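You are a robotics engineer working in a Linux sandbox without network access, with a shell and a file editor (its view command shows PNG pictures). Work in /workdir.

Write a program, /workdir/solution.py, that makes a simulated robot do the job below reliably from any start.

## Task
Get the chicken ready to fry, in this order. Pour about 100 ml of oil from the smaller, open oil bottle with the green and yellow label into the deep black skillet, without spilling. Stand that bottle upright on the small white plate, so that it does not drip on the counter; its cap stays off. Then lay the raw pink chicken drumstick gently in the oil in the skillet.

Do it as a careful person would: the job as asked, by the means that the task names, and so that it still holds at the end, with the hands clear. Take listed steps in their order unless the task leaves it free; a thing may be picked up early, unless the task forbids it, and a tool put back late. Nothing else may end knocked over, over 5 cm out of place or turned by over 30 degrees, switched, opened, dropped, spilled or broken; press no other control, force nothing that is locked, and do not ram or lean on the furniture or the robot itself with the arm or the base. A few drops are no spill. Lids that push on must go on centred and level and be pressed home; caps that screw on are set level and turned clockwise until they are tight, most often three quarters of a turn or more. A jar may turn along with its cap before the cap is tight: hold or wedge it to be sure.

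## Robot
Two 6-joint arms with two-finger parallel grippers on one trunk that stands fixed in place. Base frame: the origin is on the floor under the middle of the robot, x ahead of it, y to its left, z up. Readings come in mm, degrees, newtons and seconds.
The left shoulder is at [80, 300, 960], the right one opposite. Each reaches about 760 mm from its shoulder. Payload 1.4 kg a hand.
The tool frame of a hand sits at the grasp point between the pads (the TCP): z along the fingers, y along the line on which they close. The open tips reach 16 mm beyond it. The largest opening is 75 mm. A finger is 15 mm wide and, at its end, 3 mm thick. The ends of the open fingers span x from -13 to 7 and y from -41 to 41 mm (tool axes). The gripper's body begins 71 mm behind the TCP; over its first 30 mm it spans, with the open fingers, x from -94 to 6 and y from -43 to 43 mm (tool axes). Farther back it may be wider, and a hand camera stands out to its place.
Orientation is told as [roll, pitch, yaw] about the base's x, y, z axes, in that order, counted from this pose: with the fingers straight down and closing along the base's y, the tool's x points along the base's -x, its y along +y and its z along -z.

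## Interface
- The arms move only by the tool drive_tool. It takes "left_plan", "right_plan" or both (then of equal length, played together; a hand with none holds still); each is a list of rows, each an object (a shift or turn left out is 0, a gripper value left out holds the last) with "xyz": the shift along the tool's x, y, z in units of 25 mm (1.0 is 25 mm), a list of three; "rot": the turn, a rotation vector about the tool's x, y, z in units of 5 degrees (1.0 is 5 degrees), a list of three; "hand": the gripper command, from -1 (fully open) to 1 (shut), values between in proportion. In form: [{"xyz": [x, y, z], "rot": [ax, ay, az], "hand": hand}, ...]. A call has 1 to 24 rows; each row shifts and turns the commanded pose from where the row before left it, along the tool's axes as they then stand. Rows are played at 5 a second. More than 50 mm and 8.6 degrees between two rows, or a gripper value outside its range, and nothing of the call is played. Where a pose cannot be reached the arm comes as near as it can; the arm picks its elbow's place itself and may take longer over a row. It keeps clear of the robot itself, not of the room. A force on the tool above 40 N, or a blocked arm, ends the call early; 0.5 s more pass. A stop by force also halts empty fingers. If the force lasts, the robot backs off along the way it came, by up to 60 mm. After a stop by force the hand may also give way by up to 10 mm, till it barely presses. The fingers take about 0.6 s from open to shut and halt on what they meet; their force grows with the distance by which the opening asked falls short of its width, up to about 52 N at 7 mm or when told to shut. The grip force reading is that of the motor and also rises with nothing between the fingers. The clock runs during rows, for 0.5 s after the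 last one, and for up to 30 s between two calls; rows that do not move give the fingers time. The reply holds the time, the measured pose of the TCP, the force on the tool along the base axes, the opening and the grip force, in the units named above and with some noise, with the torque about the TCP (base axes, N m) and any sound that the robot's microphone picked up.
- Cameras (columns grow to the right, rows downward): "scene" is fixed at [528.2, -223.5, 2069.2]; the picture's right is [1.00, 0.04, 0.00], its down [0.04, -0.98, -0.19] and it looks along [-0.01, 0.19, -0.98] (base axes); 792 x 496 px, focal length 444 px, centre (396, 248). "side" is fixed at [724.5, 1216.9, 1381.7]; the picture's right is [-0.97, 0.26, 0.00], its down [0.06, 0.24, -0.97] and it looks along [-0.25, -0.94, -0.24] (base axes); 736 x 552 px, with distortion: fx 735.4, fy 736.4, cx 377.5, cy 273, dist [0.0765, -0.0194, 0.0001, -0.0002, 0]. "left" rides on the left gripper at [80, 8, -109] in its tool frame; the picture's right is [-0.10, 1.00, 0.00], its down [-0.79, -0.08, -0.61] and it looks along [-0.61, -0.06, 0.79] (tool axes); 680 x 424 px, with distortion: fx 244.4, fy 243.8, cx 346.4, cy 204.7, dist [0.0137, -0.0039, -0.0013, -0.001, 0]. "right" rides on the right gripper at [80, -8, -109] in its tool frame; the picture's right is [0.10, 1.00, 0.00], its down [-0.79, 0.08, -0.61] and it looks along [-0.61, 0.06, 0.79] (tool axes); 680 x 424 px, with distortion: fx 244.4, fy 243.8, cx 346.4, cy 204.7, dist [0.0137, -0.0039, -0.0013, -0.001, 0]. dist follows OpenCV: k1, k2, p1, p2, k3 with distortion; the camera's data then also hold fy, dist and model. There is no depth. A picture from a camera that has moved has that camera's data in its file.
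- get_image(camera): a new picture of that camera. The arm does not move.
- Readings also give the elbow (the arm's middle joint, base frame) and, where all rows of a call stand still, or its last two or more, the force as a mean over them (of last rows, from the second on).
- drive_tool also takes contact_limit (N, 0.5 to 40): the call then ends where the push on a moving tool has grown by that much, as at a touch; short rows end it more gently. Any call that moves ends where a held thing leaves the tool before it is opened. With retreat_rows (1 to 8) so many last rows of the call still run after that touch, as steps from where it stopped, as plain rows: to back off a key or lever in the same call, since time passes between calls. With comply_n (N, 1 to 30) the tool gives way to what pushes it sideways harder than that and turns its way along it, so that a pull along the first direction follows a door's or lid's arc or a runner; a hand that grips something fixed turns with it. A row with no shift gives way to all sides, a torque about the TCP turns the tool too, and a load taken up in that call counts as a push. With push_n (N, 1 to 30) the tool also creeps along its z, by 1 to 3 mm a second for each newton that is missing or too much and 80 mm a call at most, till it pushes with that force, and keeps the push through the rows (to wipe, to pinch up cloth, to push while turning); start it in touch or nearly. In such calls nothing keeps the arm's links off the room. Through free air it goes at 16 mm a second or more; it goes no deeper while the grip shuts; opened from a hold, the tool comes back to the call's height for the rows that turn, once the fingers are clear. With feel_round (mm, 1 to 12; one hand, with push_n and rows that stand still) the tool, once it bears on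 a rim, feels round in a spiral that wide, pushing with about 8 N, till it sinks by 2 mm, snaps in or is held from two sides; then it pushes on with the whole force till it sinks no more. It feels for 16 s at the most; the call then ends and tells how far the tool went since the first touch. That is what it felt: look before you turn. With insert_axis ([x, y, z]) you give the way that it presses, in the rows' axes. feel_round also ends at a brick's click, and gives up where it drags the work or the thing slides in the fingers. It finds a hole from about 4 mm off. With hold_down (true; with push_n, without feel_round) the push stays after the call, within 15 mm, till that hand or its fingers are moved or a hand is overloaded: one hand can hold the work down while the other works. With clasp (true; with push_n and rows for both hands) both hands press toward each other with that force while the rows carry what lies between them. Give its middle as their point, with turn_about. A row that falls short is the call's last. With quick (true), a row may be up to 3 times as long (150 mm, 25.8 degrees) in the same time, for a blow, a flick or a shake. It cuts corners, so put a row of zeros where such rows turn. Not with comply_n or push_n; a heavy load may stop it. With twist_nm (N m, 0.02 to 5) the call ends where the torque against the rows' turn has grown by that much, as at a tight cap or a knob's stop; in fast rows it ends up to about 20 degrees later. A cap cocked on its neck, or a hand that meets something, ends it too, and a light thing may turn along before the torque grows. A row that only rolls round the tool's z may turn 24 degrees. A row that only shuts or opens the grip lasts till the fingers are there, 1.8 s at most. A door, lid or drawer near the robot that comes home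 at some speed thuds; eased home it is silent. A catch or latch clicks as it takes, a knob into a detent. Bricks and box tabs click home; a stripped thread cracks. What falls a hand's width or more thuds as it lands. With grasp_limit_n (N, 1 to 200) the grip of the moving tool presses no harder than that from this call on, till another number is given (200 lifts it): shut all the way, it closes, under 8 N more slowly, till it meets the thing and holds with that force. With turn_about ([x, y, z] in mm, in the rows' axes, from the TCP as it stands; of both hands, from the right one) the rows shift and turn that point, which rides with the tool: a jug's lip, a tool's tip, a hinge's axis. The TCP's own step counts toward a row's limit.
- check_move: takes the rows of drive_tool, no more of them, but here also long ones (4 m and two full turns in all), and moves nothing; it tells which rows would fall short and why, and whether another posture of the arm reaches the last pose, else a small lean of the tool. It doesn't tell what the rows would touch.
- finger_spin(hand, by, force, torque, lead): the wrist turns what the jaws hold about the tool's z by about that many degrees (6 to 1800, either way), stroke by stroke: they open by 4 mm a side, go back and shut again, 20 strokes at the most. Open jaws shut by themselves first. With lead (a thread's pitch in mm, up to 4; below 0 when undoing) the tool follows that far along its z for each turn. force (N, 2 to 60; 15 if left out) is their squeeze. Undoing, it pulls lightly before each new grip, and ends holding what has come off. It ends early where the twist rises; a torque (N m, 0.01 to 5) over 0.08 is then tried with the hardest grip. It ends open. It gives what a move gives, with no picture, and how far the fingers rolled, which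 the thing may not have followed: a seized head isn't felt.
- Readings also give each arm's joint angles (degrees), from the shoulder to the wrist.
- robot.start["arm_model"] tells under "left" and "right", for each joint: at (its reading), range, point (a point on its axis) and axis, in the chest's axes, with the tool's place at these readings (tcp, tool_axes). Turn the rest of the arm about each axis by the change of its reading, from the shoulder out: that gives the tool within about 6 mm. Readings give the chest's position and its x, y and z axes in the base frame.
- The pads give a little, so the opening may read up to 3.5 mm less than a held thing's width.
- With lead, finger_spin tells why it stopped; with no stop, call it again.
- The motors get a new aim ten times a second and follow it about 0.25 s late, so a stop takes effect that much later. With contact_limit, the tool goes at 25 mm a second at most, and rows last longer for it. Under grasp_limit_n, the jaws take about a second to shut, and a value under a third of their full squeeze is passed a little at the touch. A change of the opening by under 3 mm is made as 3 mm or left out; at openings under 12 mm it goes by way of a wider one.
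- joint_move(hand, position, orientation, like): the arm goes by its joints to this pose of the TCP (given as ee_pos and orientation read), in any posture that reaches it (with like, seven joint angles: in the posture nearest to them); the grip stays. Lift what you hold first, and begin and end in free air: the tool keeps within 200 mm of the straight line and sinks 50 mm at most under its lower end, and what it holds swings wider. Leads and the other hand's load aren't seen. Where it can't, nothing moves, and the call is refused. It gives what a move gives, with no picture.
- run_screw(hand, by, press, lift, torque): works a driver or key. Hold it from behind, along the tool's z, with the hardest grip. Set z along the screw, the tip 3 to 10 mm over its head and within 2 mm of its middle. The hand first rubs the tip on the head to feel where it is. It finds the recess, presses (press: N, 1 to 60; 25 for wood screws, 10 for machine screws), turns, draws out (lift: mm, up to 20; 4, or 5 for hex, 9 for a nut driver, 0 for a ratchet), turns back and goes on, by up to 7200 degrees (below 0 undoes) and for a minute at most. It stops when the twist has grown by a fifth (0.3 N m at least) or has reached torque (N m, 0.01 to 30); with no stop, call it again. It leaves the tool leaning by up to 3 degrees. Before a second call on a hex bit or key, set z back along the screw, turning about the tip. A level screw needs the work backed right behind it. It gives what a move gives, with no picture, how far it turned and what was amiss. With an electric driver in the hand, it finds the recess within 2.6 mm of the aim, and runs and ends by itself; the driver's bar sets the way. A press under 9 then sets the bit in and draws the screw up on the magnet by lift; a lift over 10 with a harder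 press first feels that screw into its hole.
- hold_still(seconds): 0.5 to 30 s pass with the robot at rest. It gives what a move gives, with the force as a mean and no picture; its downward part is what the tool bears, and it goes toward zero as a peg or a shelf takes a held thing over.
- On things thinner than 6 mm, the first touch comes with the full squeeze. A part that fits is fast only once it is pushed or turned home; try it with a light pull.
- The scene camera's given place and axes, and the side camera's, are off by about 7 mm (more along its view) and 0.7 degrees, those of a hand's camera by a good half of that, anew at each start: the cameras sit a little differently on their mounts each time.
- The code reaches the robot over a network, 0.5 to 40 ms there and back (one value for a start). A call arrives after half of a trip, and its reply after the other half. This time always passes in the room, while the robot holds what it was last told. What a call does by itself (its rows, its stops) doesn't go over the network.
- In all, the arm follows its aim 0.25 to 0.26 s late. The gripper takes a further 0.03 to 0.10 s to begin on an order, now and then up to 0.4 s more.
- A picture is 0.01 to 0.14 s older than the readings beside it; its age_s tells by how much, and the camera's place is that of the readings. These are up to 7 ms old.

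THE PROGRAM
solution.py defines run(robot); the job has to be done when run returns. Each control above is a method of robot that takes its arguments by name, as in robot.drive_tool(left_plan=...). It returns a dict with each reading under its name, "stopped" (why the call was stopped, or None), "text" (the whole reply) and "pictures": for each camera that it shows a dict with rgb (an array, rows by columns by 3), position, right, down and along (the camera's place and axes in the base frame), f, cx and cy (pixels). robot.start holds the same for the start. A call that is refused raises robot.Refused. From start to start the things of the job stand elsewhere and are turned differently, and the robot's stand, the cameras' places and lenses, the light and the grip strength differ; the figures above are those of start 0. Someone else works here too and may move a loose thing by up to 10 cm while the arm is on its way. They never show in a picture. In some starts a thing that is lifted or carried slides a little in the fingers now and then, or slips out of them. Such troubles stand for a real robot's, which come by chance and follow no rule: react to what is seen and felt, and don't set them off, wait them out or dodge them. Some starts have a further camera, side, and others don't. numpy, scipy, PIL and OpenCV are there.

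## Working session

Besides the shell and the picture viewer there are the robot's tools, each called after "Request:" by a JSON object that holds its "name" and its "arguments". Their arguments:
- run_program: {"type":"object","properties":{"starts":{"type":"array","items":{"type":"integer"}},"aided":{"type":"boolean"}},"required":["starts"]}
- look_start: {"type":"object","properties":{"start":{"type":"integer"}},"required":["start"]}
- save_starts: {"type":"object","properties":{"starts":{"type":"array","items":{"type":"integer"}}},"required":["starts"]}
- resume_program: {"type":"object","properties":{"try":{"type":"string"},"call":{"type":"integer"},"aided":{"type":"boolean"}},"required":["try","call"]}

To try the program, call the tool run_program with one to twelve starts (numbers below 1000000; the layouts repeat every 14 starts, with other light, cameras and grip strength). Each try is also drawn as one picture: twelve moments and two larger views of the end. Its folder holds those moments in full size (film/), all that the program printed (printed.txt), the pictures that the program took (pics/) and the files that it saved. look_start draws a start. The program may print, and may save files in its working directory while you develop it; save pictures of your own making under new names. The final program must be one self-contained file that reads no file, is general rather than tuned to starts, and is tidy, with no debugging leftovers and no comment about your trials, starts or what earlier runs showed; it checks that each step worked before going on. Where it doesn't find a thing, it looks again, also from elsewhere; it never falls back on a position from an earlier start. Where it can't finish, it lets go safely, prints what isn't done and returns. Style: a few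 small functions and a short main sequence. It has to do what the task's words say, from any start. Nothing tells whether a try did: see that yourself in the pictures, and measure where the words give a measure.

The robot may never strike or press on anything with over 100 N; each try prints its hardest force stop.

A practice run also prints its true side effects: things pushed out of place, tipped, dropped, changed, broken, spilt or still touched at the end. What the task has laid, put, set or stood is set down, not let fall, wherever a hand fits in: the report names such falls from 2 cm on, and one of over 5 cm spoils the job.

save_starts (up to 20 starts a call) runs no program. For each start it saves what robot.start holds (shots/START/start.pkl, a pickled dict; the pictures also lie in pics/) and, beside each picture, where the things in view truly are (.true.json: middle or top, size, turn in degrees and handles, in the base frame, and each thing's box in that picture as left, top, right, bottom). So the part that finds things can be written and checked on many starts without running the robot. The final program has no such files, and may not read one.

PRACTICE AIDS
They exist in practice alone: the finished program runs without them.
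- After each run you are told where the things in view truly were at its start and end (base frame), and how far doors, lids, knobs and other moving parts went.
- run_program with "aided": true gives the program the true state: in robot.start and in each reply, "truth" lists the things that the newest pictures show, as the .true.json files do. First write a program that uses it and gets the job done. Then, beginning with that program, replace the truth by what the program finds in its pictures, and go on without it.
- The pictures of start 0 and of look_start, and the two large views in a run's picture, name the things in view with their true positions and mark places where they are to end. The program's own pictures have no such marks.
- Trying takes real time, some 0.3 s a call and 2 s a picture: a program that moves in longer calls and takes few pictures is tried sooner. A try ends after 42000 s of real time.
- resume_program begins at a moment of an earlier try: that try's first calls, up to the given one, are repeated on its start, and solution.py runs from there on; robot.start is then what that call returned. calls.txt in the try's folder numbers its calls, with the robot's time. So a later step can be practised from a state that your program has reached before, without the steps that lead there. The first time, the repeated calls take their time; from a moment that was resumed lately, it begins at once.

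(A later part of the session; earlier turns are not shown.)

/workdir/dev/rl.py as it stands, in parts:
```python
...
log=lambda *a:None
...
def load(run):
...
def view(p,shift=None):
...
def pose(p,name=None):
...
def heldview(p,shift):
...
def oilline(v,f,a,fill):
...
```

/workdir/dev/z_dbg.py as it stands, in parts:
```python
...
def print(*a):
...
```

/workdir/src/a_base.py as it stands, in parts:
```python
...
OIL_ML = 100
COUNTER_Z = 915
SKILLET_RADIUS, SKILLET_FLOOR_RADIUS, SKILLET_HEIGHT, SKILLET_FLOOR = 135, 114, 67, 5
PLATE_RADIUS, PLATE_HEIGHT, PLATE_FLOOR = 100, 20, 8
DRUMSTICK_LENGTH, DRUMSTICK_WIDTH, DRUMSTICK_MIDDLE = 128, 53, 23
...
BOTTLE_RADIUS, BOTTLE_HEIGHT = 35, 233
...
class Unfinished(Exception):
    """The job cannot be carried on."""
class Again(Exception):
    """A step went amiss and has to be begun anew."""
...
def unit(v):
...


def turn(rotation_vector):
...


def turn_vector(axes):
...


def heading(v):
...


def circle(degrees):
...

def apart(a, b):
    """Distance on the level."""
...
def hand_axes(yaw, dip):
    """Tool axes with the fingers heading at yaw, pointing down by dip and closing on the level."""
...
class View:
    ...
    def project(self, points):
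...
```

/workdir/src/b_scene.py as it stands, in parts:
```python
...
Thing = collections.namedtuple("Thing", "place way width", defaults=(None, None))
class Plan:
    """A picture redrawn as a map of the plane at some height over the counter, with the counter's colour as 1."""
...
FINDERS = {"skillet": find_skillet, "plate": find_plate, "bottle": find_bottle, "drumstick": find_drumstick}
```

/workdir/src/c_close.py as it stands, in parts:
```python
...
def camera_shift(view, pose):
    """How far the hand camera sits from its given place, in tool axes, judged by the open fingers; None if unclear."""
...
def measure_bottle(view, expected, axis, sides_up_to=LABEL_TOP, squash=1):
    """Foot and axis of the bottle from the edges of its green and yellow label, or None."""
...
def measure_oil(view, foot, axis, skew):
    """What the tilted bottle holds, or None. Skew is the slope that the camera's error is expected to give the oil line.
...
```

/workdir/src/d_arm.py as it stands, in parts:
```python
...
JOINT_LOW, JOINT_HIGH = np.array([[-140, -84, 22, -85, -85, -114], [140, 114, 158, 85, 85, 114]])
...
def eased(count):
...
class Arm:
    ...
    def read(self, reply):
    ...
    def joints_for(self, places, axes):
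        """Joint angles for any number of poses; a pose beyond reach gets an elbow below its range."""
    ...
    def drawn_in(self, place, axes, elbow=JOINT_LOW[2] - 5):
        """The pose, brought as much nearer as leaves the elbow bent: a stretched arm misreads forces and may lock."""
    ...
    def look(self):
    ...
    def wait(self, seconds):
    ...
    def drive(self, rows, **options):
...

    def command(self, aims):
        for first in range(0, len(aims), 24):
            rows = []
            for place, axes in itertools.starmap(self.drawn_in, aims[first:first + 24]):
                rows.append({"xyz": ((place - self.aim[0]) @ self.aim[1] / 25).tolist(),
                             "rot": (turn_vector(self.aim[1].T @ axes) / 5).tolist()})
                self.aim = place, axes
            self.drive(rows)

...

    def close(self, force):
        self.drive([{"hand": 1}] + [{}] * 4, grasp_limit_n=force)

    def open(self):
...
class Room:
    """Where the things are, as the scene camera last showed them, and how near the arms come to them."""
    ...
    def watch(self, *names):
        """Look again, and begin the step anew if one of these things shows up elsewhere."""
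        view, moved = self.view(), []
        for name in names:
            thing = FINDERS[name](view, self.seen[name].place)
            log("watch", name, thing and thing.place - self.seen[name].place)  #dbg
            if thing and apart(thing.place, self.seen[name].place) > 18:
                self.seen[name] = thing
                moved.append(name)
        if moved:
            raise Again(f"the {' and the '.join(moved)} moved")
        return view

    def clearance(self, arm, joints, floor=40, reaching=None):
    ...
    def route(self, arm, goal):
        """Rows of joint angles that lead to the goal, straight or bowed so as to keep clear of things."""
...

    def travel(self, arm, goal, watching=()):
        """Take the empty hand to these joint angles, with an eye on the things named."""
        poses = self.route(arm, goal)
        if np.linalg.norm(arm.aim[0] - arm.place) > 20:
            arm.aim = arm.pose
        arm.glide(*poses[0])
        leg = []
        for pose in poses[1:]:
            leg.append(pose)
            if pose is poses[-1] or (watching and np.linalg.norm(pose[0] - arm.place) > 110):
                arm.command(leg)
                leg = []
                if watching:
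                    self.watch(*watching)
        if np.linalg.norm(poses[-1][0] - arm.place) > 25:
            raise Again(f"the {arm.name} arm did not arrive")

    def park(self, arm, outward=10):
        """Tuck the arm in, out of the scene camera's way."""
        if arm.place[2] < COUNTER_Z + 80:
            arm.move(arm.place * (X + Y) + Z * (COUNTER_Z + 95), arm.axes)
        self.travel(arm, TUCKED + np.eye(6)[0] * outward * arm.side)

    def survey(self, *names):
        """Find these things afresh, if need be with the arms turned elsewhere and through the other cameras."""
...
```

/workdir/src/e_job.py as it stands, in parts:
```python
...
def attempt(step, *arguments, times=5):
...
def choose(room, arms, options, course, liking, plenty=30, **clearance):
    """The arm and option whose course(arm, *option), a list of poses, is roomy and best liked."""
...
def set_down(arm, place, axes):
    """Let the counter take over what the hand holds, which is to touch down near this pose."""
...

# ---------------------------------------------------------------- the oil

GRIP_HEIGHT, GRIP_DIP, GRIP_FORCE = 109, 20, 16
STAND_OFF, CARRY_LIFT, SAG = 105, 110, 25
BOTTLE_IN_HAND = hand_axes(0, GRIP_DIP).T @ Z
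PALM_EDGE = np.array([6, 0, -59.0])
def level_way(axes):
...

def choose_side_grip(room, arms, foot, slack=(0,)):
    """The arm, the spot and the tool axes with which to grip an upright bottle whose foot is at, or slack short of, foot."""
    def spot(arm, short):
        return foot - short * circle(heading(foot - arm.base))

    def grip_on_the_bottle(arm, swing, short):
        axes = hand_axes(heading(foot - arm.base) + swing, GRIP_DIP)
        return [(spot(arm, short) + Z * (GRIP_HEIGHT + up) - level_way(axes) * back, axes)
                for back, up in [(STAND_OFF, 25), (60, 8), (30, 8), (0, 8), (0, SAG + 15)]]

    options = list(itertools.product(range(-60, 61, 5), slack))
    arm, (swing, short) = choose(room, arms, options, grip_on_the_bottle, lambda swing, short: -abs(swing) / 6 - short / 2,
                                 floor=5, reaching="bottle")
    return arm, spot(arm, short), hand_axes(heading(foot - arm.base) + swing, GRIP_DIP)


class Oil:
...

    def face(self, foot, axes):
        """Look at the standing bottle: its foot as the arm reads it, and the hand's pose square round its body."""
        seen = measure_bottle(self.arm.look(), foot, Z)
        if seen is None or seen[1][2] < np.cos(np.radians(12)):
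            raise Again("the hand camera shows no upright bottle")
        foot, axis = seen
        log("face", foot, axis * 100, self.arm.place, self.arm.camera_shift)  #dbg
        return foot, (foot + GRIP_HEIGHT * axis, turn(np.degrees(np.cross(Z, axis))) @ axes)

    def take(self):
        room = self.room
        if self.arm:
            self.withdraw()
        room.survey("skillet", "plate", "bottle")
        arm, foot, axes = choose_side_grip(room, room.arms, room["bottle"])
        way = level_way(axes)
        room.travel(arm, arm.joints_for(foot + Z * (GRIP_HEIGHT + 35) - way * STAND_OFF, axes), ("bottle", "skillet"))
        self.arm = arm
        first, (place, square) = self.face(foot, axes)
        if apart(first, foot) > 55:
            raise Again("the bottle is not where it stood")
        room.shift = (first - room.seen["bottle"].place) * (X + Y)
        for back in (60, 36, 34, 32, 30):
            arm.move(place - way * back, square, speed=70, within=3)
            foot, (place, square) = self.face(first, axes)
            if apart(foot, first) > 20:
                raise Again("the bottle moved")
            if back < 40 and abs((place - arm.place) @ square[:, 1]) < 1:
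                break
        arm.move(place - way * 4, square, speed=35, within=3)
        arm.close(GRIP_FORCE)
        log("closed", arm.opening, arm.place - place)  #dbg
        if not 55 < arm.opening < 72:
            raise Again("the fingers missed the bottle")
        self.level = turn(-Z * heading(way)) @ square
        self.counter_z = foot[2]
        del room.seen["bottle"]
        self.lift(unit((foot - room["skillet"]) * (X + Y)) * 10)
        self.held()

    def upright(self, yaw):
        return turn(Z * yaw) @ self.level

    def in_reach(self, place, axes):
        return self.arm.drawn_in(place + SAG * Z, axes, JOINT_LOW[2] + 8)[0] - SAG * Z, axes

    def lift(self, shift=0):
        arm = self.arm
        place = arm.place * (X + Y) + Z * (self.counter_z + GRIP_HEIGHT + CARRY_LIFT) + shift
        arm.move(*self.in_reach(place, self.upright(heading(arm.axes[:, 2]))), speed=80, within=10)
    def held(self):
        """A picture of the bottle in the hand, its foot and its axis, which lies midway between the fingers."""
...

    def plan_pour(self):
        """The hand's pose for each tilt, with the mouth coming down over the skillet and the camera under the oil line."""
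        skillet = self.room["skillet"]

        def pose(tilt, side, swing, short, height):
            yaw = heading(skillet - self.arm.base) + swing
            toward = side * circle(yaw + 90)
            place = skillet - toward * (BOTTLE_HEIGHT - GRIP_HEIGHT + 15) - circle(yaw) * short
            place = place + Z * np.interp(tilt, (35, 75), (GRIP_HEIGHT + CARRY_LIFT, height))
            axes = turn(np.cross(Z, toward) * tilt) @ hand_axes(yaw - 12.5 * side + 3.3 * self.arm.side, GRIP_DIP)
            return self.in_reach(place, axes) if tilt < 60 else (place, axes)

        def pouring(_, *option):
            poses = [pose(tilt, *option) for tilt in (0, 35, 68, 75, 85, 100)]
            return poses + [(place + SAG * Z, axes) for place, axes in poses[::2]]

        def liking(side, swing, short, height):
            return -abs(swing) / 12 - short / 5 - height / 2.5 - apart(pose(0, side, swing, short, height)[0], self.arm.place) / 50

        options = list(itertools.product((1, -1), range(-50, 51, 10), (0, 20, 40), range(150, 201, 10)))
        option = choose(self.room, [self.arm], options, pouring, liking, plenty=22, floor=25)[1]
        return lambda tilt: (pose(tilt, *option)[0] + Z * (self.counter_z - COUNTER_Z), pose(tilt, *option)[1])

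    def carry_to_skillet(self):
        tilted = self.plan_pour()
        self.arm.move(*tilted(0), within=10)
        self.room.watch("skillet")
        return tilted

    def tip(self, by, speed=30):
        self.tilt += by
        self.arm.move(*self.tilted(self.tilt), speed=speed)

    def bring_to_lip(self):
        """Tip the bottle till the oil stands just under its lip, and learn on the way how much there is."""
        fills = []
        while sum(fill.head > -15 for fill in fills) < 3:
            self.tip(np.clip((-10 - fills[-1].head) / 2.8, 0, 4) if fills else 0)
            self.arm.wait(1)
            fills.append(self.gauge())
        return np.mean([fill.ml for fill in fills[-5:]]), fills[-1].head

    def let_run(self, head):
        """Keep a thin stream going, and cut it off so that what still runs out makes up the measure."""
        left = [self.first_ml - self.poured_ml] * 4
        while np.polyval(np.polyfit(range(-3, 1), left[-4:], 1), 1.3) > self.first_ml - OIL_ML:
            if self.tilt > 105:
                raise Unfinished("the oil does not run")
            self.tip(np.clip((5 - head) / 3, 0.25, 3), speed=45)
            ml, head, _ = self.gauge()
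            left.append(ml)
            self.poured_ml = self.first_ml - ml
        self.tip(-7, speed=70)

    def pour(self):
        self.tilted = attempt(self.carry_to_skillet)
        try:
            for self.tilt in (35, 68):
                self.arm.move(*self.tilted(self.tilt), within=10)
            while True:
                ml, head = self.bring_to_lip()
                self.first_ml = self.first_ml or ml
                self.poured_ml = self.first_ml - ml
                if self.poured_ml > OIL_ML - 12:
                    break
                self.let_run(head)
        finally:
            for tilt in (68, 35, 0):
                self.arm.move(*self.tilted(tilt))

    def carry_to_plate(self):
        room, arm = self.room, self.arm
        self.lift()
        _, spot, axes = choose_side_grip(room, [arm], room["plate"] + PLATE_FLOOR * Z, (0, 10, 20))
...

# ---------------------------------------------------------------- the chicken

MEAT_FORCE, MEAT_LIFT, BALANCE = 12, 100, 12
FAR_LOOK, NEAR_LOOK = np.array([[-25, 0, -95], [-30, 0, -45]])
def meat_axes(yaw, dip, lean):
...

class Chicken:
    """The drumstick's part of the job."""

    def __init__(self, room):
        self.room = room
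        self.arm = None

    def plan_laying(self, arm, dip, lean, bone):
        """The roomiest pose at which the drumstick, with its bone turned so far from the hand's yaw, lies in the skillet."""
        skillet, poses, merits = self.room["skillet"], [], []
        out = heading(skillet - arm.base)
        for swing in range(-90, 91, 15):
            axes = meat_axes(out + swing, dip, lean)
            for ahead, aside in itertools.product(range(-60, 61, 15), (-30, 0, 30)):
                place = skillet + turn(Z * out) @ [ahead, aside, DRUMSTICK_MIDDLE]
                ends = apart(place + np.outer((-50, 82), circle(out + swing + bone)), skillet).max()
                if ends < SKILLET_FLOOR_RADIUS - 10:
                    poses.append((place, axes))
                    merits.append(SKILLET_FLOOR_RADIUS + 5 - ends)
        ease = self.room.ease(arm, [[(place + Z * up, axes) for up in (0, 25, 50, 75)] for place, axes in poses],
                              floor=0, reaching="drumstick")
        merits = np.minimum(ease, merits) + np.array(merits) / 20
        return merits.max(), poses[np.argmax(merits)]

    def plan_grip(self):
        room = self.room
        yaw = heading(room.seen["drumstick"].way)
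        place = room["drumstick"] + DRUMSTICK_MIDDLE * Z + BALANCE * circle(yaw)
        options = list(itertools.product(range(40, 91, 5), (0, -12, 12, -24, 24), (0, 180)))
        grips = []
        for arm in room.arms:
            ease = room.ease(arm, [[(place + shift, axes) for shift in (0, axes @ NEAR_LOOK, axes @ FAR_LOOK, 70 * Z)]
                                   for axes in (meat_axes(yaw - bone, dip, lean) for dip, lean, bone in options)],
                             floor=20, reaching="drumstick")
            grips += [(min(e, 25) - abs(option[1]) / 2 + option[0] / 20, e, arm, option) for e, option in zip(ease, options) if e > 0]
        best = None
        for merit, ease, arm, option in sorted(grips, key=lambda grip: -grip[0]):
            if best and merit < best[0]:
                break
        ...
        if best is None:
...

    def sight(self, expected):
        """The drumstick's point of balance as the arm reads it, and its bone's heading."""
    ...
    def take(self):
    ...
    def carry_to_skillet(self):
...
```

View /workdir/dev/a.png

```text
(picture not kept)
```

```bash
cd /workdir; cat > dev/cache.py <<'E'
"""cache.py RUNDIR... : fit the held bottle in all gauge pictures"""
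import sys; sys.path.insert(0,'/workdir/dev')
from rl import *
for run in sys.argv[1:]:
    d='/workdir/runs/'+run
    P=load(d); L=open(d+'/log.txt').read().splitlines()
    first=int([l for l in L if ' face ' in l][0].split()[1][1:])
    sh=camera_shift(view(P[first]),pose(P[first]))
    ids=[(int(l.split()[1][1:]),float(l.split()[0])) for l in L if ' fill ' in l]
    out=[]
    for i,t in ids:
        try: v,f,a=heldview(P[i],sh)
        except Exception as e: print('fail',i); continue
        out.append(dict(i=i,t=t,p=P[i],sh=sh,f=f,a=a))
    pickle.dump(out,open(d+'/held.pkl','wb')); print(run,sh,len(out))
E
(python3 dev/cache.py 013_start0 013_start10 013_start11 010_start1 011_start1 &  python3 dev/cache.py 013_start12 013_start13 013_start4 013_start8 012_start3; wait)
```

```text
013_start12 [ 0.5  2.3 -3.1] 22
013_start13 [ 0.1 -1.4  3.6] 33
013_start4 [-7.8 -0.2  4.8] 28
013_start8 [-5.5  0.2 -0.3] 31
012_start3 [-3.2 -3.8  1.2] 19
013_start0 [-5.6  1.4  7.5] 40
013_start10 [-1.5 -3.3 -3.6] 36
013_start11 [ 4.1 -6.7 -2.1] 13
010_start1 [-1.1 -0.3  3.4] 22
011_start1 [-1.9 -0.3  3.6] 40
```

```bash
cd /workdir && cat > dev/t5.py <<'E'
import sys; sys.path.insert(0,'/workdir/dev')
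from rl import *
def hv(c):
    v=view(c['p'],c['sh']); pl,R=pose(c['p']); v.rgb[round(v.project(pl+R@PALM_EDGE)[1]):]=np.nan; return v
def facing(v,f,a,fill,h=35):
    L=oilline(v,f,a,fill)[(h-10)//2]; n=unit(L-f-a*((L-f)@a)); d=v.place-L; d=unit(d-a*(d@a))
    return np.degrees(np.arccos(n@d)), v.place[2]-L[2]
if __name__=='__main__':
  for run in sys.argv[1:]:
    C=pickle.load(open(f'/workdir/runs/{run}/held.pkl','rb')); sk=0; s=''
    for c in C[:12]+C[-4:]:
        v=hv(c); fl=measure_oil(v,c['f'],c['a'],sk)
        if not fl: s+=' None'; continue
        sk=fl.skew
        s+=' %.0f/%.0f/%.1f/%.0f'%(*fl[:3],facing(v,c['f'],c['a'],fl)[0])
    print(run,s,'\n')
E
python3 dev/t5.py 013_start0 013_start10 013_start11 010_start1 011_start1 013_start12 013_start13 013_start4 013_start8 012_start3
```

```text
013_start0  322/-19/7.9/52 331/-16/6.0/52 339/-14/4.7/53 349/-12/3.5/54 356/-11/2.7/54 353/-9/0.4/51 365/-3/-0.4/48 371/2/-0.7/44 371/4/-1.1/41 366/3/-1.4/41 365/4/-1.7/39 363/4/-1.7/39 241/9/-1.6/0 229/-9/-1.6/16 232/-10/-1.7/18 235/-9/-1.7/19 

013_start10  336/-20/6.4/60 347/-16/4.2/59 352/-13/3.0/58 357/-11/1.7/56 368/-11/0.4/59 400/-12/-4.1/71 381/-4/-3.1/55 388/1/-4.1/50 387/2/-4.9/49 392/4/-4.6/47 391/5/-4.4/47 388/4/-4.8/46 260/7/-4.3/9 252/-10/-4.3/25 256/-10/-4.5/27 259/-10/-4.6/28 

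013_start11  312/-20/7.3/47 360/-21/2.0/62 343/-10/2.6/46 344/-6/2.5/42 343/-4/2.1/39 339/2/2.7/31 324/9/2.7/19 299/8/2.4/14 268/9/2.3/5 247/-10/2.5/19 240/-7/2.3/16 244/-3/2.2/12 247/-10/2.4/19 240/-7/2.3/16 244/-3/2.2/12 242/-3/2.2/11 

010_start1  267/-30/4.1/46 274/-15/2.3/35 276/-6/2.1/28 278/5/3.1/16 274/4/2.2/17 269/5/1.8/13 274/9/2.2/10 265/7/1.7/10 254/8/1.9/6 246/7/1.8/5 239/6/1.3/5 236/7/1.6/2 194/8/1.6/11 189/7/1.6/12 176/8/1.6/15 175/-5/1.9/3 

011_start1  288/-34/1.8/55 292/-16/1.7/41 278/-6/1.8/28 278/3/2.8/18 281/7/2.3/14 272/5/1.7/14 270/5/1.8/12 269/9/2.2/9 261/7/1.7/8 251/8/1.7/6 250/7/1.4/6 249/8/1.4/5 122/8/1.5/37 123/9/1.5/39 111/9/1.7/43 104/-5/1.6/25 

013_start12  342/-33/1.9/72 340/-23/1.9/61 312/-13/2.5/42 315/-11/2.5/41 315/-11/2.5/41 316/-1/3.0/32 316/3/2.8/27 308/0/1.8/28 308/5/2.2/22 295/3/1.6/21 291/4/1.7/19 282/6/2.2/14 221/4/1.7/0 214/-13/2.3/15 211/-12/2.2/13 215/-8/2.1/12 

013_start13  337/-16/7.9/57 351/-14/6.0/57 354/-12/5.6/57 356/-12/5.3/57 358/-6/3.8/51 372/-3/2.1/51 368/2/1.9/44 376/4/1.8/43 373/4/1.7/43 367/4/1.8/42 367/6/2.1/38 364/6/1.9/39 249/7/1.8/6 245/-11/1.8/25 248/-11/1.6/26 248/-11/1.6/26 

013_start4  306/-28/4.9/57 319/-23/2.4/56 339/-17/0.3/57 331/-12/-0.3/49 331/-11/-0.3/47 325/-10/-0.2/46 335/-2/0.1/40 331/2/-0.2/33 326/3/-0.5/32 328/4/-0.8/30 315/3/-0.8/29 317/4/-0.6/28 235/5/-0.8/4 226/-12/-0.7/21 229/-12/-0.7/21 228/-9/-0.6/18 

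013_start8  287/-39/1.7/59 292/-31/0.5/53 288/-20/0.6/44 284/-11/1.0/34 278/-10/0.5/32 280/-10/0.4/32 277/-4/0.6/25 285/6/1.8/16 272/2/-0.3/17 274/3/-0.1/16 273/4/-0.4/15 269/5/-0.2/14 183/6/-0.7/13 173/-9/0.1/1 175/-10/0.0/3 166/-10/0.1/1 

012_start3  282/-40/-0.5/60 285/-22/-0.7/45 267/-7/-0.7/27 269/4/0.4/17 267/3/-0.6/16 258/6/-0.8/11 254/5/-0.9/11 250/7/-1.1/7 241/7/-1.1/5 238/6/-1.5/5 221/5/-1.3/1 219/7/-1.1/2 188/6/-1.5/8 180/6/-1.4/12 170/7/-1.2/16 167/-6/-1.0/3 
```

```bash
cd /workdir; cat > dev/t6.py <<'E'
import sys; sys.path.insert(0,'/workdir/dev')
import rl
from rl import *
out={}
def peak(self,score,least):
    d=apart(self.points,NEAR); out['r']=(score[d<18].max(),score[(d>25)&(d<130)].max()); return None
for run in sys.argv[1:]:
    d='/workdir/runs/'+run; P=load(d)
    S=[(i,p) for i,p in enumerate(P) if p and p['camera']=='scene']
    orig=Plan.peak
    v=view(S[0][1]); first={n:FINDERS[n](v) for n in ('skillet','plate')}
    Plan.peak=peak
    for n in first:
        s=''
        for i,p in S[1:]:
            NEAR=first[n].place; FINDERS[n](view(p),NEAR); s+=' p%d:%.2f/%.2f'%(i,*out['r'])
        print(run,n,s)
    Plan.peak=orig
E
python3 dev/t6.py 013_start0 013_start10 013_start11 010_start1 013_start12 013_start13 013_start4 013_start8 014_start11
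```

```text
013_start0 skillet  p2:0.78/0.15 p3:0.78/0.15 p11:0.71/0.17 p52:0.81/0.13 p55:0.80/0.13 p56:0.80/0.13 p58:0.80/0.13 p60:0.80/0.13 p62:0.80/0.13 p64:0.80/0.13
013_start0 plate  p2:0.75/0.17 p3:0.75/0.16 p11:0.74/0.16 p52:0.39/0.15 p55:0.69/0.16 p56:0.69/0.16 p58:0.69/0.16 p60:0.69/0.15 p62:0.69/0.15 p64:0.69/0.16
013_start10 skillet  p2:0.67/0.17 p3:0.67/0.17 p9:0.64/0.17 p46:0.76/0.13 p49:0.75/0.14 p50:0.74/0.13 p55:0.53/0.13 p56:0.69/0.15
013_start10 plate  p2:0.87/0.23 p3:0.87/0.22 p9:0.87/0.22 p46:0.45/0.20 p49:0.82/0.19 p50:0.82/0.19 p55:0.82/0.20 p56:0.82/0.19
013_start11 skillet  p2:0.65/0.21 p3:0.69/0.28 p8:0.48/0.23 p22:0.70/0.20 p25:0.70/0.19 p26:0.70/0.19 p27:0.69/0.19 p28:0.71/0.19 p29:0.71/0.19 p30:0.70/0.19
013_start11 plate  p2:0.89/0.14 p3:0.89/0.16 p8:0.89/0.16 p22:0.19/0.19 p25:0.66/0.17 p26:0.66/0.17 p27:0.66/0.17 p28:0.66/0.16 p29:0.66/0.17 p30:0.66/0.18
010_start1 skillet  p2:0.88/0.05 p3:0.88/0.05 p11:0.76/0.07 p34:0.87/0.08 p37:0.87/0.08 p38:0.87/0.08 p43:0.66/0.09 p44:0.87/0.06
010_start1 plate  p2:0.63/0.15 p3:0.62/0.21 p11:0.61/0.16 p34:0.41/0.12 p37:0.54/0.11 p38:0.54/0.11 p43:0.54/0.11 p44:0.54/0.12
013_start12 skillet  p2:0.81/0.07 p3:0.81/0.07 p9:0.68/0.15 p32:0.83/0.08 p35:0.82/0.08 p36:0.82/0.09
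013_start12 plate  p2:0.86/0.17 p3:0.86/0.19 p9:0.86/0.19 p32:0.54/0.11 p35:0.77/0.15 p36:0.77/0.15
013_start13 skillet  p2:0.58/0.23 p3:0.58/0.23 p4:0.59/0.23 p5:0.60/0.22 p11:0.56/0.21 p45:0.72/0.21 p48:0.71/0.21 p49:0.71/0.21 p54:0.57/0.18 p55:0.67/0.21
013_start13 plate  p2:0.86/0.21 p3:0.86/0.22 p4:0.86/0.22 p5:0.86/0.22 p11:0.86/0.21 p45:0.64/0.15 p48:0.81/0.14 p49:0.81/0.13 p54:0.81/0.14 p55:0.81/0.13
013_start4 skillet  p2:0.67/0.22 p3:0.68/0.23 p4:0.68/0.28 p5:0.66/0.30 p13:0.69/0.20 p42:0.80/0.20 p45:0.78/0.20 p46:0.78/0.20 p51:0.69/0.21 p52:0.76/0.20
013_start4 plate  p2:0.90/0.17 p3:0.90/0.22 p4:0.90/0.19 p5:0.90/0.19 p13:0.90/0.18 p42:0.65/0.12 p45:0.85/0.14 p46:0.85/0.13 p51:0.85/0.13 p52:0.85/0.13
013_start8 skillet  p2:0.65/0.22 p3:0.65/0.21 p4:0.65/0.21 p11:0.58/0.21 p43:0.75/0.19 p46:0.75/0.19 p47:0.75/0.19 p52:0.71/0.20 p53:0.76/0.19
013_start8 plate  p2:0.92/0.17 p3:0.92/0.19 p4:0.91/0.17 p11:0.92/0.17 p43:0.47/0.11 p46:0.87/0.12 p47:0.87/0.11 p52:0.87/0.12 p53:0.87/0.11
014_start11 skillet  p6:0.50/0.16 p7:0.76/0.18
014_start11 plate  p6:0.89/0.16 p7:0.89/0.16
```

```bash
cd /workdir && python3 - <<'E'
import re
p='src/d_arm.py'; s=open(p).read()
old=s[s.index("    def command(self, aims):"):s.index("    def close(self, force):")]
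new='''    def command(self, aims, check=None):
        """Play these aims; check, if given, is called after every hand's breadth of the way."""
        rows, start = [], self.aim[0]
        for count, (place, axes) in enumerate(itertools.starmap(self.drawn_in, aims), 1):
            rows.append({"xyz": ((place - self.aim[0]) @ self.aim[1] / 25).tolist(),
                         "rot": (turn_vector(self.aim[1].T @ axes) / 5).tolist()})
            self.aim = place, axes
            if len(rows) == 24 or count == len(aims) or (check and np.linalg.norm(place - start) > 110):
                self.drive(rows)
                rows, start = [], place
                if check:
                    check()

    def glide(self, place, axes, speed=120, check=None):
        """Take the aim to a pose, on an arc round the arm's base, at no more than speed mm a second."""
        start, start_axes = self.aim
        sweep = heading(place - self.base) - heading(start - self.base)
        shift = turn(-Z * sweep) @ (place - self.base) - (start - self.base)
        twist = turn_vector(turn(-Z * sweep) @ axes @ start_axes.T)
        rows = max(8 * np.linalg.norm(place - start), 27 * (np.linalg.norm(twist) + abs(sweep))) / speed
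        self.command([(self.base + turn(Z * sweep * t) @ (start - self.base + shift * t),
                       turn(Z * sweep * t) @ turn(twist * t) @ start_axes) for t in eased(int(rows) + 1)], check)

    def move(self, place, axes, speed=120, within=None, check=None):
        """Bring the pose that is read to the one given, making up for the sag; with within, correct it that closely."""
        for _ in range(4):
            self.glide(self.aim[0] + place - self.place, self.aim[1] @ self.axes.T @ axes, speed, check)
            if within is None or (np.linalg.norm(place - self.place) < within
                                  and np.linalg.norm(turn_vector(axes @ self.axes.T)) < 1 + within / 8):
                return
            if np.linalg.norm(self.aim[0] - self.place) > 90:
                raise Again(f"the {self.name} arm does not follow")

'''
s=s.replace(old,new)
old=s[s.index("    def travel(self, arm, goal"):s.index("    def park(self")]
new='''    def travel(self, arm, goal, check=None):
        """Take the empty hand to these joint angles."""
        poses = self.route(arm, goal)
        arm.glide(*poses[0])
        arm.command(poses[1:], check)
        if np.linalg.norm(poses[-1][0] - arm.place) > 25:
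            raise Again(f"the {arm.name} arm did not arrive")

'''
s=s.replace(old,new)
s=s.replace('''            raise Again(f"the {' and the '.join(moved)} moved")
        return view
''','''            raise Again(f"the {' and the '.join(moved)} moved")
''')
open(p,'w').write(s)
E
grep -n "aim\b" src/d_arm.py | head -30; sed -n 1,12p runs/013_start10/calls.txt | cut -c1-250
```

```text
30:    """One arm. Its soft joints leave the pose that is read apart from the aim that was commanded."""
38:        self.aim = self.pose
96:            self.aim = self.pose
101:        rows, start = [], self.aim[0]
103:            rows.append({"xyz": ((place - self.aim[0]) @ self.aim[1] / 25).tolist(),
104:                         "rot": (turn_vector(self.aim[1].T @ axes) / 5).tolist()})
105:            self.aim = place, axes
113:        """Take the aim to a pose, on an arc round the arm's base, at no more than speed mm a second."""
114:        start, start_axes = self.aim
125:            self.glide(self.aim[0] + place - self.place, self.aim[1] @ self.axes.T @ axes, speed, check)
129:            if np.linalg.norm(self.aim[0] - self.place) > 90:
1 3.2 s drive_tool
2 4.2 s drive_tool
3 8.3 s drive_tool
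4 10.6 s drive_tool
5 11.5 s drive_tool
6 16.0 s drive_tool
7 16.1 s get_image
8 17.7 s drive_tool
9 19.2 s drive_tool
10 19.2 s get_image
11 20.5 s drive_tool
12 20.5 s get_image
```

```bash
cd /workdir && cp -r src dev/src_bak1 && python3 - <<'E'
p='src/d_arm.py'; s=open(p).read()
s=s.replace('''> 25:
            raise Again(f"the {arm.name} arm did not arrive")''','''> 25:
            arm.aim = arm.pose
            raise Again(f"the {arm.name} arm did not arrive")''')
open(p,'w').write(s)

p='src/e_job.py'; s=open(p).read()
def rep(a,b,new):
    global s
    i=s.index(a); j=s.index(b,i) if b else len(s)
    s=s[:i]+new+s[j:]

rep("# ---------------------------------------------------------------- the oil","# ---------------------------------------------------------------- the oil",'''class Errand:
    """The handling of one thing. Its kinds give the grip's force and the openings that mean a hold."""

    def __init__(self, room):
        self.room = room
        self.arm = self.taken_at = None
        self.detours = itertools.cycle((0, 1, -1))

    def holding(self):
        if self.taken_at is None:
            return False
        self.arm.close(self.FORCE)
        log("holding", self.arm.opening, self.arm.place)  #dbg
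        return self.OPENINGS[0] < self.arm.opening < self.OPENINGS[1]

    def grip(self):
        self.taken_at = self.arm.pose
        if not self.holding():
            raise Again("the fingers missed")
        self.taken_at = self.arm.pose

    def let_go(self):
        self.taken_at = None
        self.arm.open()

    def withdraw(self):
        if self.arm:
            self.let_go()
            self.back_off()
            self.room.park(self.arm)
            self.arm = None

    def put_back(self):
        if self.holding():
            self.lift()
            place, axes = self.taken_at
            self.arm.move(*self.in_reach(place * (X + Y) + Z * self.arm.place[2], axes), within=10)
            set_down(self.arm, place, axes)
        self.withdraw()

    def in_reach(self, place, axes):
        return self.arm.drawn_in(place + self.SAG * Z, axes, JOINT_LOW[2] + 8)[0] - self.SAG * Z, axes


''')
s=s.replace('''GRIP_HEIGHT, GRIP_DIP, GRIP_FORCE = 109, 20, 16
STAND_OFF, CARRY_LIFT, SAG = 105, 110, 25
''','''GRIP_HEIGHT, GRIP_DIP, STAND_OFF, CARRY_LIFT = 109, 20, 105, 110
''')
rep("def choose_side_grip(","    def face(self",'''def choose_side_grip(room, arms, foot, slack=(0,), liked_swing=0):
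    """The arm, the spot and the tool axes with which to grip an upright bottle whose foot is at, or slack short of, foot."""
    def spot(arm, short):
        return foot - short * circle(heading(foot - arm.base))

    def grip_on_the_bottle(arm, swing, short):
        axes = hand_axes(heading(foot - arm.base) + swing, GRIP_DIP)
        return [(spot(arm, short) + Z * (GRIP_HEIGHT + up) - level_way(axes) * back, axes)
                for back, up in [(STAND_OFF, 25), (60, 8), (30, 8), (0, 8), (0, Oil.SAG + 15)]]

    options = list(itertools.product(range(-60, 61, 5), slack))
    arm, (swing, short) = choose(room, arms, options, grip_on_the_bottle,
                                 lambda swing, short: -abs(swing - liked_swing) / 6 - short / 2, floor=5, reaching="bottle")
    return arm, spot(arm, short), hand_axes(heading(foot - arm.base) + swing, GRIP_DIP)


class Oil(Errand):
    """The bottle's part of the job."""
    FORCE, OPENINGS, SAG = 16, (55, 72), 25

    def __init__(self, room):
        super().__init__(room)
        self.amounts, self.skew = [], 0

''')
rep("    def take(self):\n        room = self.room\n        if self.arm:\n            self.withdraw()\n        room.survey(\"skillet\", \"plate\"","    def plan_pour(self):",'''    def take(self):
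        room = self.room
        self.withdraw()
        room.survey("skillet", "plate", "bottle")
        arm, foot, axes = choose_side_grip(room, room.arms, room["bottle"], liked_swing=20 * next(self.detours))
        self.arm, way = arm, level_way(axes)
        room.travel(arm, arm.joints_for(foot + Z * (GRIP_HEIGHT + 35) - way * STAND_OFF, axes),
                    lambda: room.watch("bottle", "skillet"))
        first, (place, square) = self.face(foot, axes)
        if apart(first, foot) > 55:
            raise Again("the bottle is not where it stood")
        room.shift = (first - room.seen["bottle"].place) * (X + Y)
        for back in (60, 36, 34, 32, 30):
            arm.move(place - way * back, square, speed=70, within=3)
            foot, (place, square) = self.face(first, axes)
            if apart(foot, first) > 20:
                raise Again("the bottle moved")
            if back < 40 and abs((place - arm.place) @ square[:, 1]) < 1:
                break
        arm.move(place - way * 4, square, speed=35, within=3)
        self.level, self.counter_z = turn(-Z * heading(way)) @ square, foot[2]
        self.grip()
        del room.seen["bottle"]
        self.lift(unit((foot - room["skillet"]) * (X + Y)) * 10)

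    def upright(self, axes):
        return turn(Z * heading(axes[:, 2])) @ self.level

    def lift(self, shift=0):
        place = self.arm.place * (X + Y) + Z * (self.counter_z + GRIP_HEIGHT + CARRY_LIFT) + shift
        self.arm.move(*self.in_reach(place, self.upright(self.arm.axes)), speed=80, within=10)

    def held(self):
        """A picture of the bottle in the hand, its foot and its axis, which lies midway between the fingers."""
        arm = self.arm
        for _ in range(3):
            axis, across, view = arm.axes @ BOTTLE_IN_HAND, arm.axes[:, 1], arm.look()
            view.rgb[round(view.project(arm.place + arm.axes @ PALM_EDGE)[1]):] = np.nan
            squash = (arm.opening + 2.5) / 2 / BOTTLE_RADIUS
            seen = measure_bottle(view, arm.place - GRIP_HEIGHT * axis, axis, GRIP_HEIGHT - 12, squash)
            log("held", seen and ((seen[0] + GRIP_HEIGHT * seen[1] - arm.place) @ arm.axes, seen[1] @ arm.axes * 100, np.degrees(np.arccos(seen[1][2]))), arm.opening, arm.place)  #dbg
            if seen:
                foot, axis = seen
                return view, foot - across * ((foot - arm.place) @ across), unit(axis - across * (axis @ across))
        raise Slid("the bottle does not sit in the fingers as it was gripped")

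    def gauge(self):
        for _ in range(4):
            view, foot, axis = self.held()
            if abs((self.arm.place - foot) @ axis - GRIP_HEIGHT) > 14:
                raise Slid("the bottle has slid too far to show its oil")
            fill = measure_oil(view, foot, axis, self.skew)
            log("fill", fill)  #dbg
            if fill:
                self.skew = fill.skew
                return fill
        raise Again("cannot see the oil in the bottle")

    def first_ml(self):
        """What the bottle held at first. A full bottle reads too low till it is tipped nearly to pouring."""
        return ndimage.median_filter(self.amounts, 5, mode="constant").max()

''')
rep("    def carry_to_skillet(self):\n        tilted","    def tip(self",'')
rep("    def bring_to_lip(self):","# ---------------------------------------------------------------- the chicken",'''    def bring_to_lip(self):
        """Tip the bottle till the oil stands just under its lip; gives its height there and how much has gone."""
        head, enough = -10, len(self.amounts) + 3
        while len(self.amounts) < enough:
            self.tip(np.clip((-7 - head) / 2.8, 0, 4))
            self.arm.wait(1)
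            ml, head, _ = self.gauge()
            if head > -13:
                self.amounts.append(ml)
        return head, self.first_ml() - np.mean(self.amounts[-3:])

    def let_run(self, head):
        """Keep a thin stream going, and cut it off so that what still runs out makes up the measure."""
        flow, left = 0, self.amounts[-1]
        while self.first_ml() - left + AFTERFLOW * flow < OIL_ML:
            self.tip(np.clip((5 - head) / 3, 0.25, 3) if flow < 12 else 0, speed=45)
            ml, head, _ = self.gauge()
            self.amounts.append(ml)
            flow, left = np.polyfit((3, 2, 1, 0), self.amounts[-4:], 1)
        self.tip(-8, speed=70)

    def pour(self):
        room = self.room
        if self.holding():
            self.lift()
        else:
            self.take()
        self.tilted = self.plan_pour()
        self.arm.move(*self.tilted(0), within=10)
        room.watch("skillet")
        try:
            for self.tilt in (35, 67):
                self.arm.move(*self.tilted(self.tilt), within=10)
            head, poured = self.bring_to_lip()
            while poured < OIL_ML - 12:
                room.watch("skillet")
                self.let_run(head)
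                head, poured = self.bring_to_lip()
        finally:
            for tilt in (67, 35, 0):
                self.arm.move(*self.tilted(min(tilt, self.tilt)))
        print(f"Poured {poured:.0f} ml.")
        log("first", self.first_ml())  #dbg

    def stand_on_plate(self):
        room = self.room
        if self.holding():
            self.lift()
        else:
            self.take()
        arm = self.arm
        _, spot, axes = choose_side_grip(room, [arm], room["plate"] + PLATE_FLOOR * Z, (0, 10, 20))
        arm.move(*self.in_reach(spot * (X + Y) + Z * arm.place[2], self.upright(axes)), within=10,
                 check=lambda: room.watch("plate", "skillet"))
        _, foot, axis = self.held()
        righting = turn(np.degrees(np.cross(axis, self.upright(axes) @ BOTTLE_IN_HAND)))
        spot = spot + Z * (self.counter_z - COUNTER_Z)
        set_down(arm, spot + righting @ (arm.place - foot), righting @ arm.axes)
        self.let_go()
        _, (place, square) = self.face(spot, axes)
        arm.move(arm.place + square[:, 1] * ((place - arm.place) @ square[:, 1]), arm.axes)
        self.withdraw()
        room.survey("bottle", "plate")
        log("bottle off centre", room["bottle"] - room["plate"])  #dbg
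        if apart(room["bottle"], room["plate"]) > PLATE_RADIUS - BOTTLE_RADIUS - 10:
            raise Again("the bottle does not stand on the plate")

    def back_off(self):
        arm = self.arm
        bottle = self.room.seen.setdefault("bottle", Thing(arm.place * (X + Y) + COUNTER_Z * Z - self.room.shift))
        if apart(arm.place, bottle.place + self.room.shift) < 80:
            arm.move(arm.place - level_way(arm.axes) * 40 + Z * 4, arm.axes, speed=40)
            arm.move(arm.place - level_way(arm.axes) * 55 + Z * 25, arm.axes)


''')
s=s.replace('''    def tip(self, by, speed=30):
        self.tilt += by
''','''    def tip(self, by, speed=30):
        self.tilt += by
        if self.tilt > 108:
            raise Unfinished("the oil does not run")
''')
s=s.replace("GRIP_HEIGHT, GRIP_DIP, STAND_OFF, CARRY_LIFT = 109, 20, 105, 110\n","GRIP_HEIGHT, GRIP_DIP, STAND_OFF, CARRY_LIFT = 109, 20, 105, 110\nAFTERFLOW = 2.2\n")
s=s.replace("MEAT_FORCE, MEAT_LIFT, BALANCE = 12, 100, 12","MEAT_LIFT, BALANCE = 100, 12")
rep("class Chicken:","    def plan_laying(",'''class Chicken(Errand):
    """The drumstick's part of the job."""
    FORCE, OPENINGS, SAG = 12, (25, 62), 0

''')
s=s.replace('''        grips = []
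        for arm in room.arms:''','''        grips, liked_lean = [], 12 * next(self.detours)
        for arm in room.arms:''')
s=s.replace('''            grips += [(min(e, 25) - abs(option[1]) / 2 + option[0] / 20, e, arm, option) for e, option in zip(ease, options) if e > 0]''',
'''            grips += [(min(e, 25) - abs(option[1] - liked_lean) / 2 + option[0] / 20, e, arm, option)
                      for e, option in zip(ease, options) if e > 0]''')
rep("    def take(self):\n        room = self.room\n        if self.arm:",None,'''    def take(self):
        room = self.room
        self.arm, self.hold = arm, (dip, lean, bone) = self.plan_grip()
        log("meat grip", arm.name, self.hold)  #dbg
        place, axes = room["drumstick"] + DRUMSTICK_MIDDLE * Z, meat_axes(heading(room.seen["drumstick"].way) - bone, dip, lean)
        room.travel(arm, arm.joints_for(place + axes @ FAR_LOOK, axes), lambda: room.watch("skillet", "drumstick"))
        place, yaw = self.sight(place)
        axes = meat_axes(yaw - bone, dip, lean)
        arm.move(place + axes @ NEAR_LOOK, axes, speed=80, within=6)
        place, yaw = self.sight(place)
        axes = meat_axes(yaw - bone, dip, lean)
        room.shift = (place - BALANCE * circle(yaw) - room.seen["drumstick"].place) * (X + Y)
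        log("shift", room.shift)  #dbg
        place = place + Z * (2 + abs(lean) / 4)
        arm.move(place + 14 * Z, axes, speed=60, within=5)
        arm.move(place, axes, speed=40)
        self.grip()

    def lift(self):
        place, axes = self.taken_at
        place = self.arm.place * (X + Y) + Z * (place[2] + MEAT_LIFT)
        self.arm.move(*self.in_reach(place, self.arm.axes), speed=80, within=8)

    def lies_in_oil(self):
        self.withdraw()
        self.room.survey("skillet", "drumstick")
        log("drumstick off centre", self.room["drumstick"] - self.room["skillet"])  #dbg
        return apart(self.room["drumstick"], self.room["skillet"]) < SKILLET_FLOOR_RADIUS - 15

    def lay(self):
        if not self.holding():
            if self.lies_in_oil():
                return
            self.take()
        self.lift()
        place, axes = self.plan_laying(self.arm, *self.hold)[1]
        place = place * (X + Y) + Z * self.taken_at[0][2]
        self.arm.move(place + Z * MEAT_LIFT, axes, within=6)
        self.room.watch("skillet")
        log("over", place); self.arm.look()  #dbg
        if not self.holding():
            raise Again("the drumstick is not in the fingers")
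        set_down(self.arm, place, axes)
        if not self.lies_in_oil():
            raise Again("the drumstick does not lie in the skillet")

    def back_off(self):
        arm = self.arm
        if arm.place[2] < COUNTER_Z + MEAT_LIFT:
            arm.move(arm.place * (X + Y) + Z * (COUNTER_Z + DRUMSTICK_MIDDLE + MEAT_LIFT), arm.axes, speed=70)


def run(robot):
    room = Room(robot)
    oil, chicken = Oil(room), Chicken(room)
    steps = [("pour the oil", oil.pour), ("stand the bottle on the plate", oil.stand_on_plate),
             ("lay the drumstick in the oil", chicken.lay)]
    try:
        for arm in room.arms:
            attempt(room.park, arm)
        while steps:
            attempt(steps[0][1])
            del steps[0]
    except (Unfinished, robot.Refused) as trouble:
        print(f"Not done: {', '.join(name for name, _ in steps)} ({trouble}).")
        for errand in (oil, chicken):
            try:
                attempt(errand.put_back)
            except (Unfinished, robot.Refused) as trouble:
                print(f"The hand is not clear ({trouble}).")
''')
open(p,'w').write(s)
E
grep -n "Slid" src/*.py
```

```text
src/e_job.py:173:        raise Slid("the bottle does not sit in the fingers as it was gripped")
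src/e_job.py:179:                raise Slid("the bottle has slid too far to show its oil")
```

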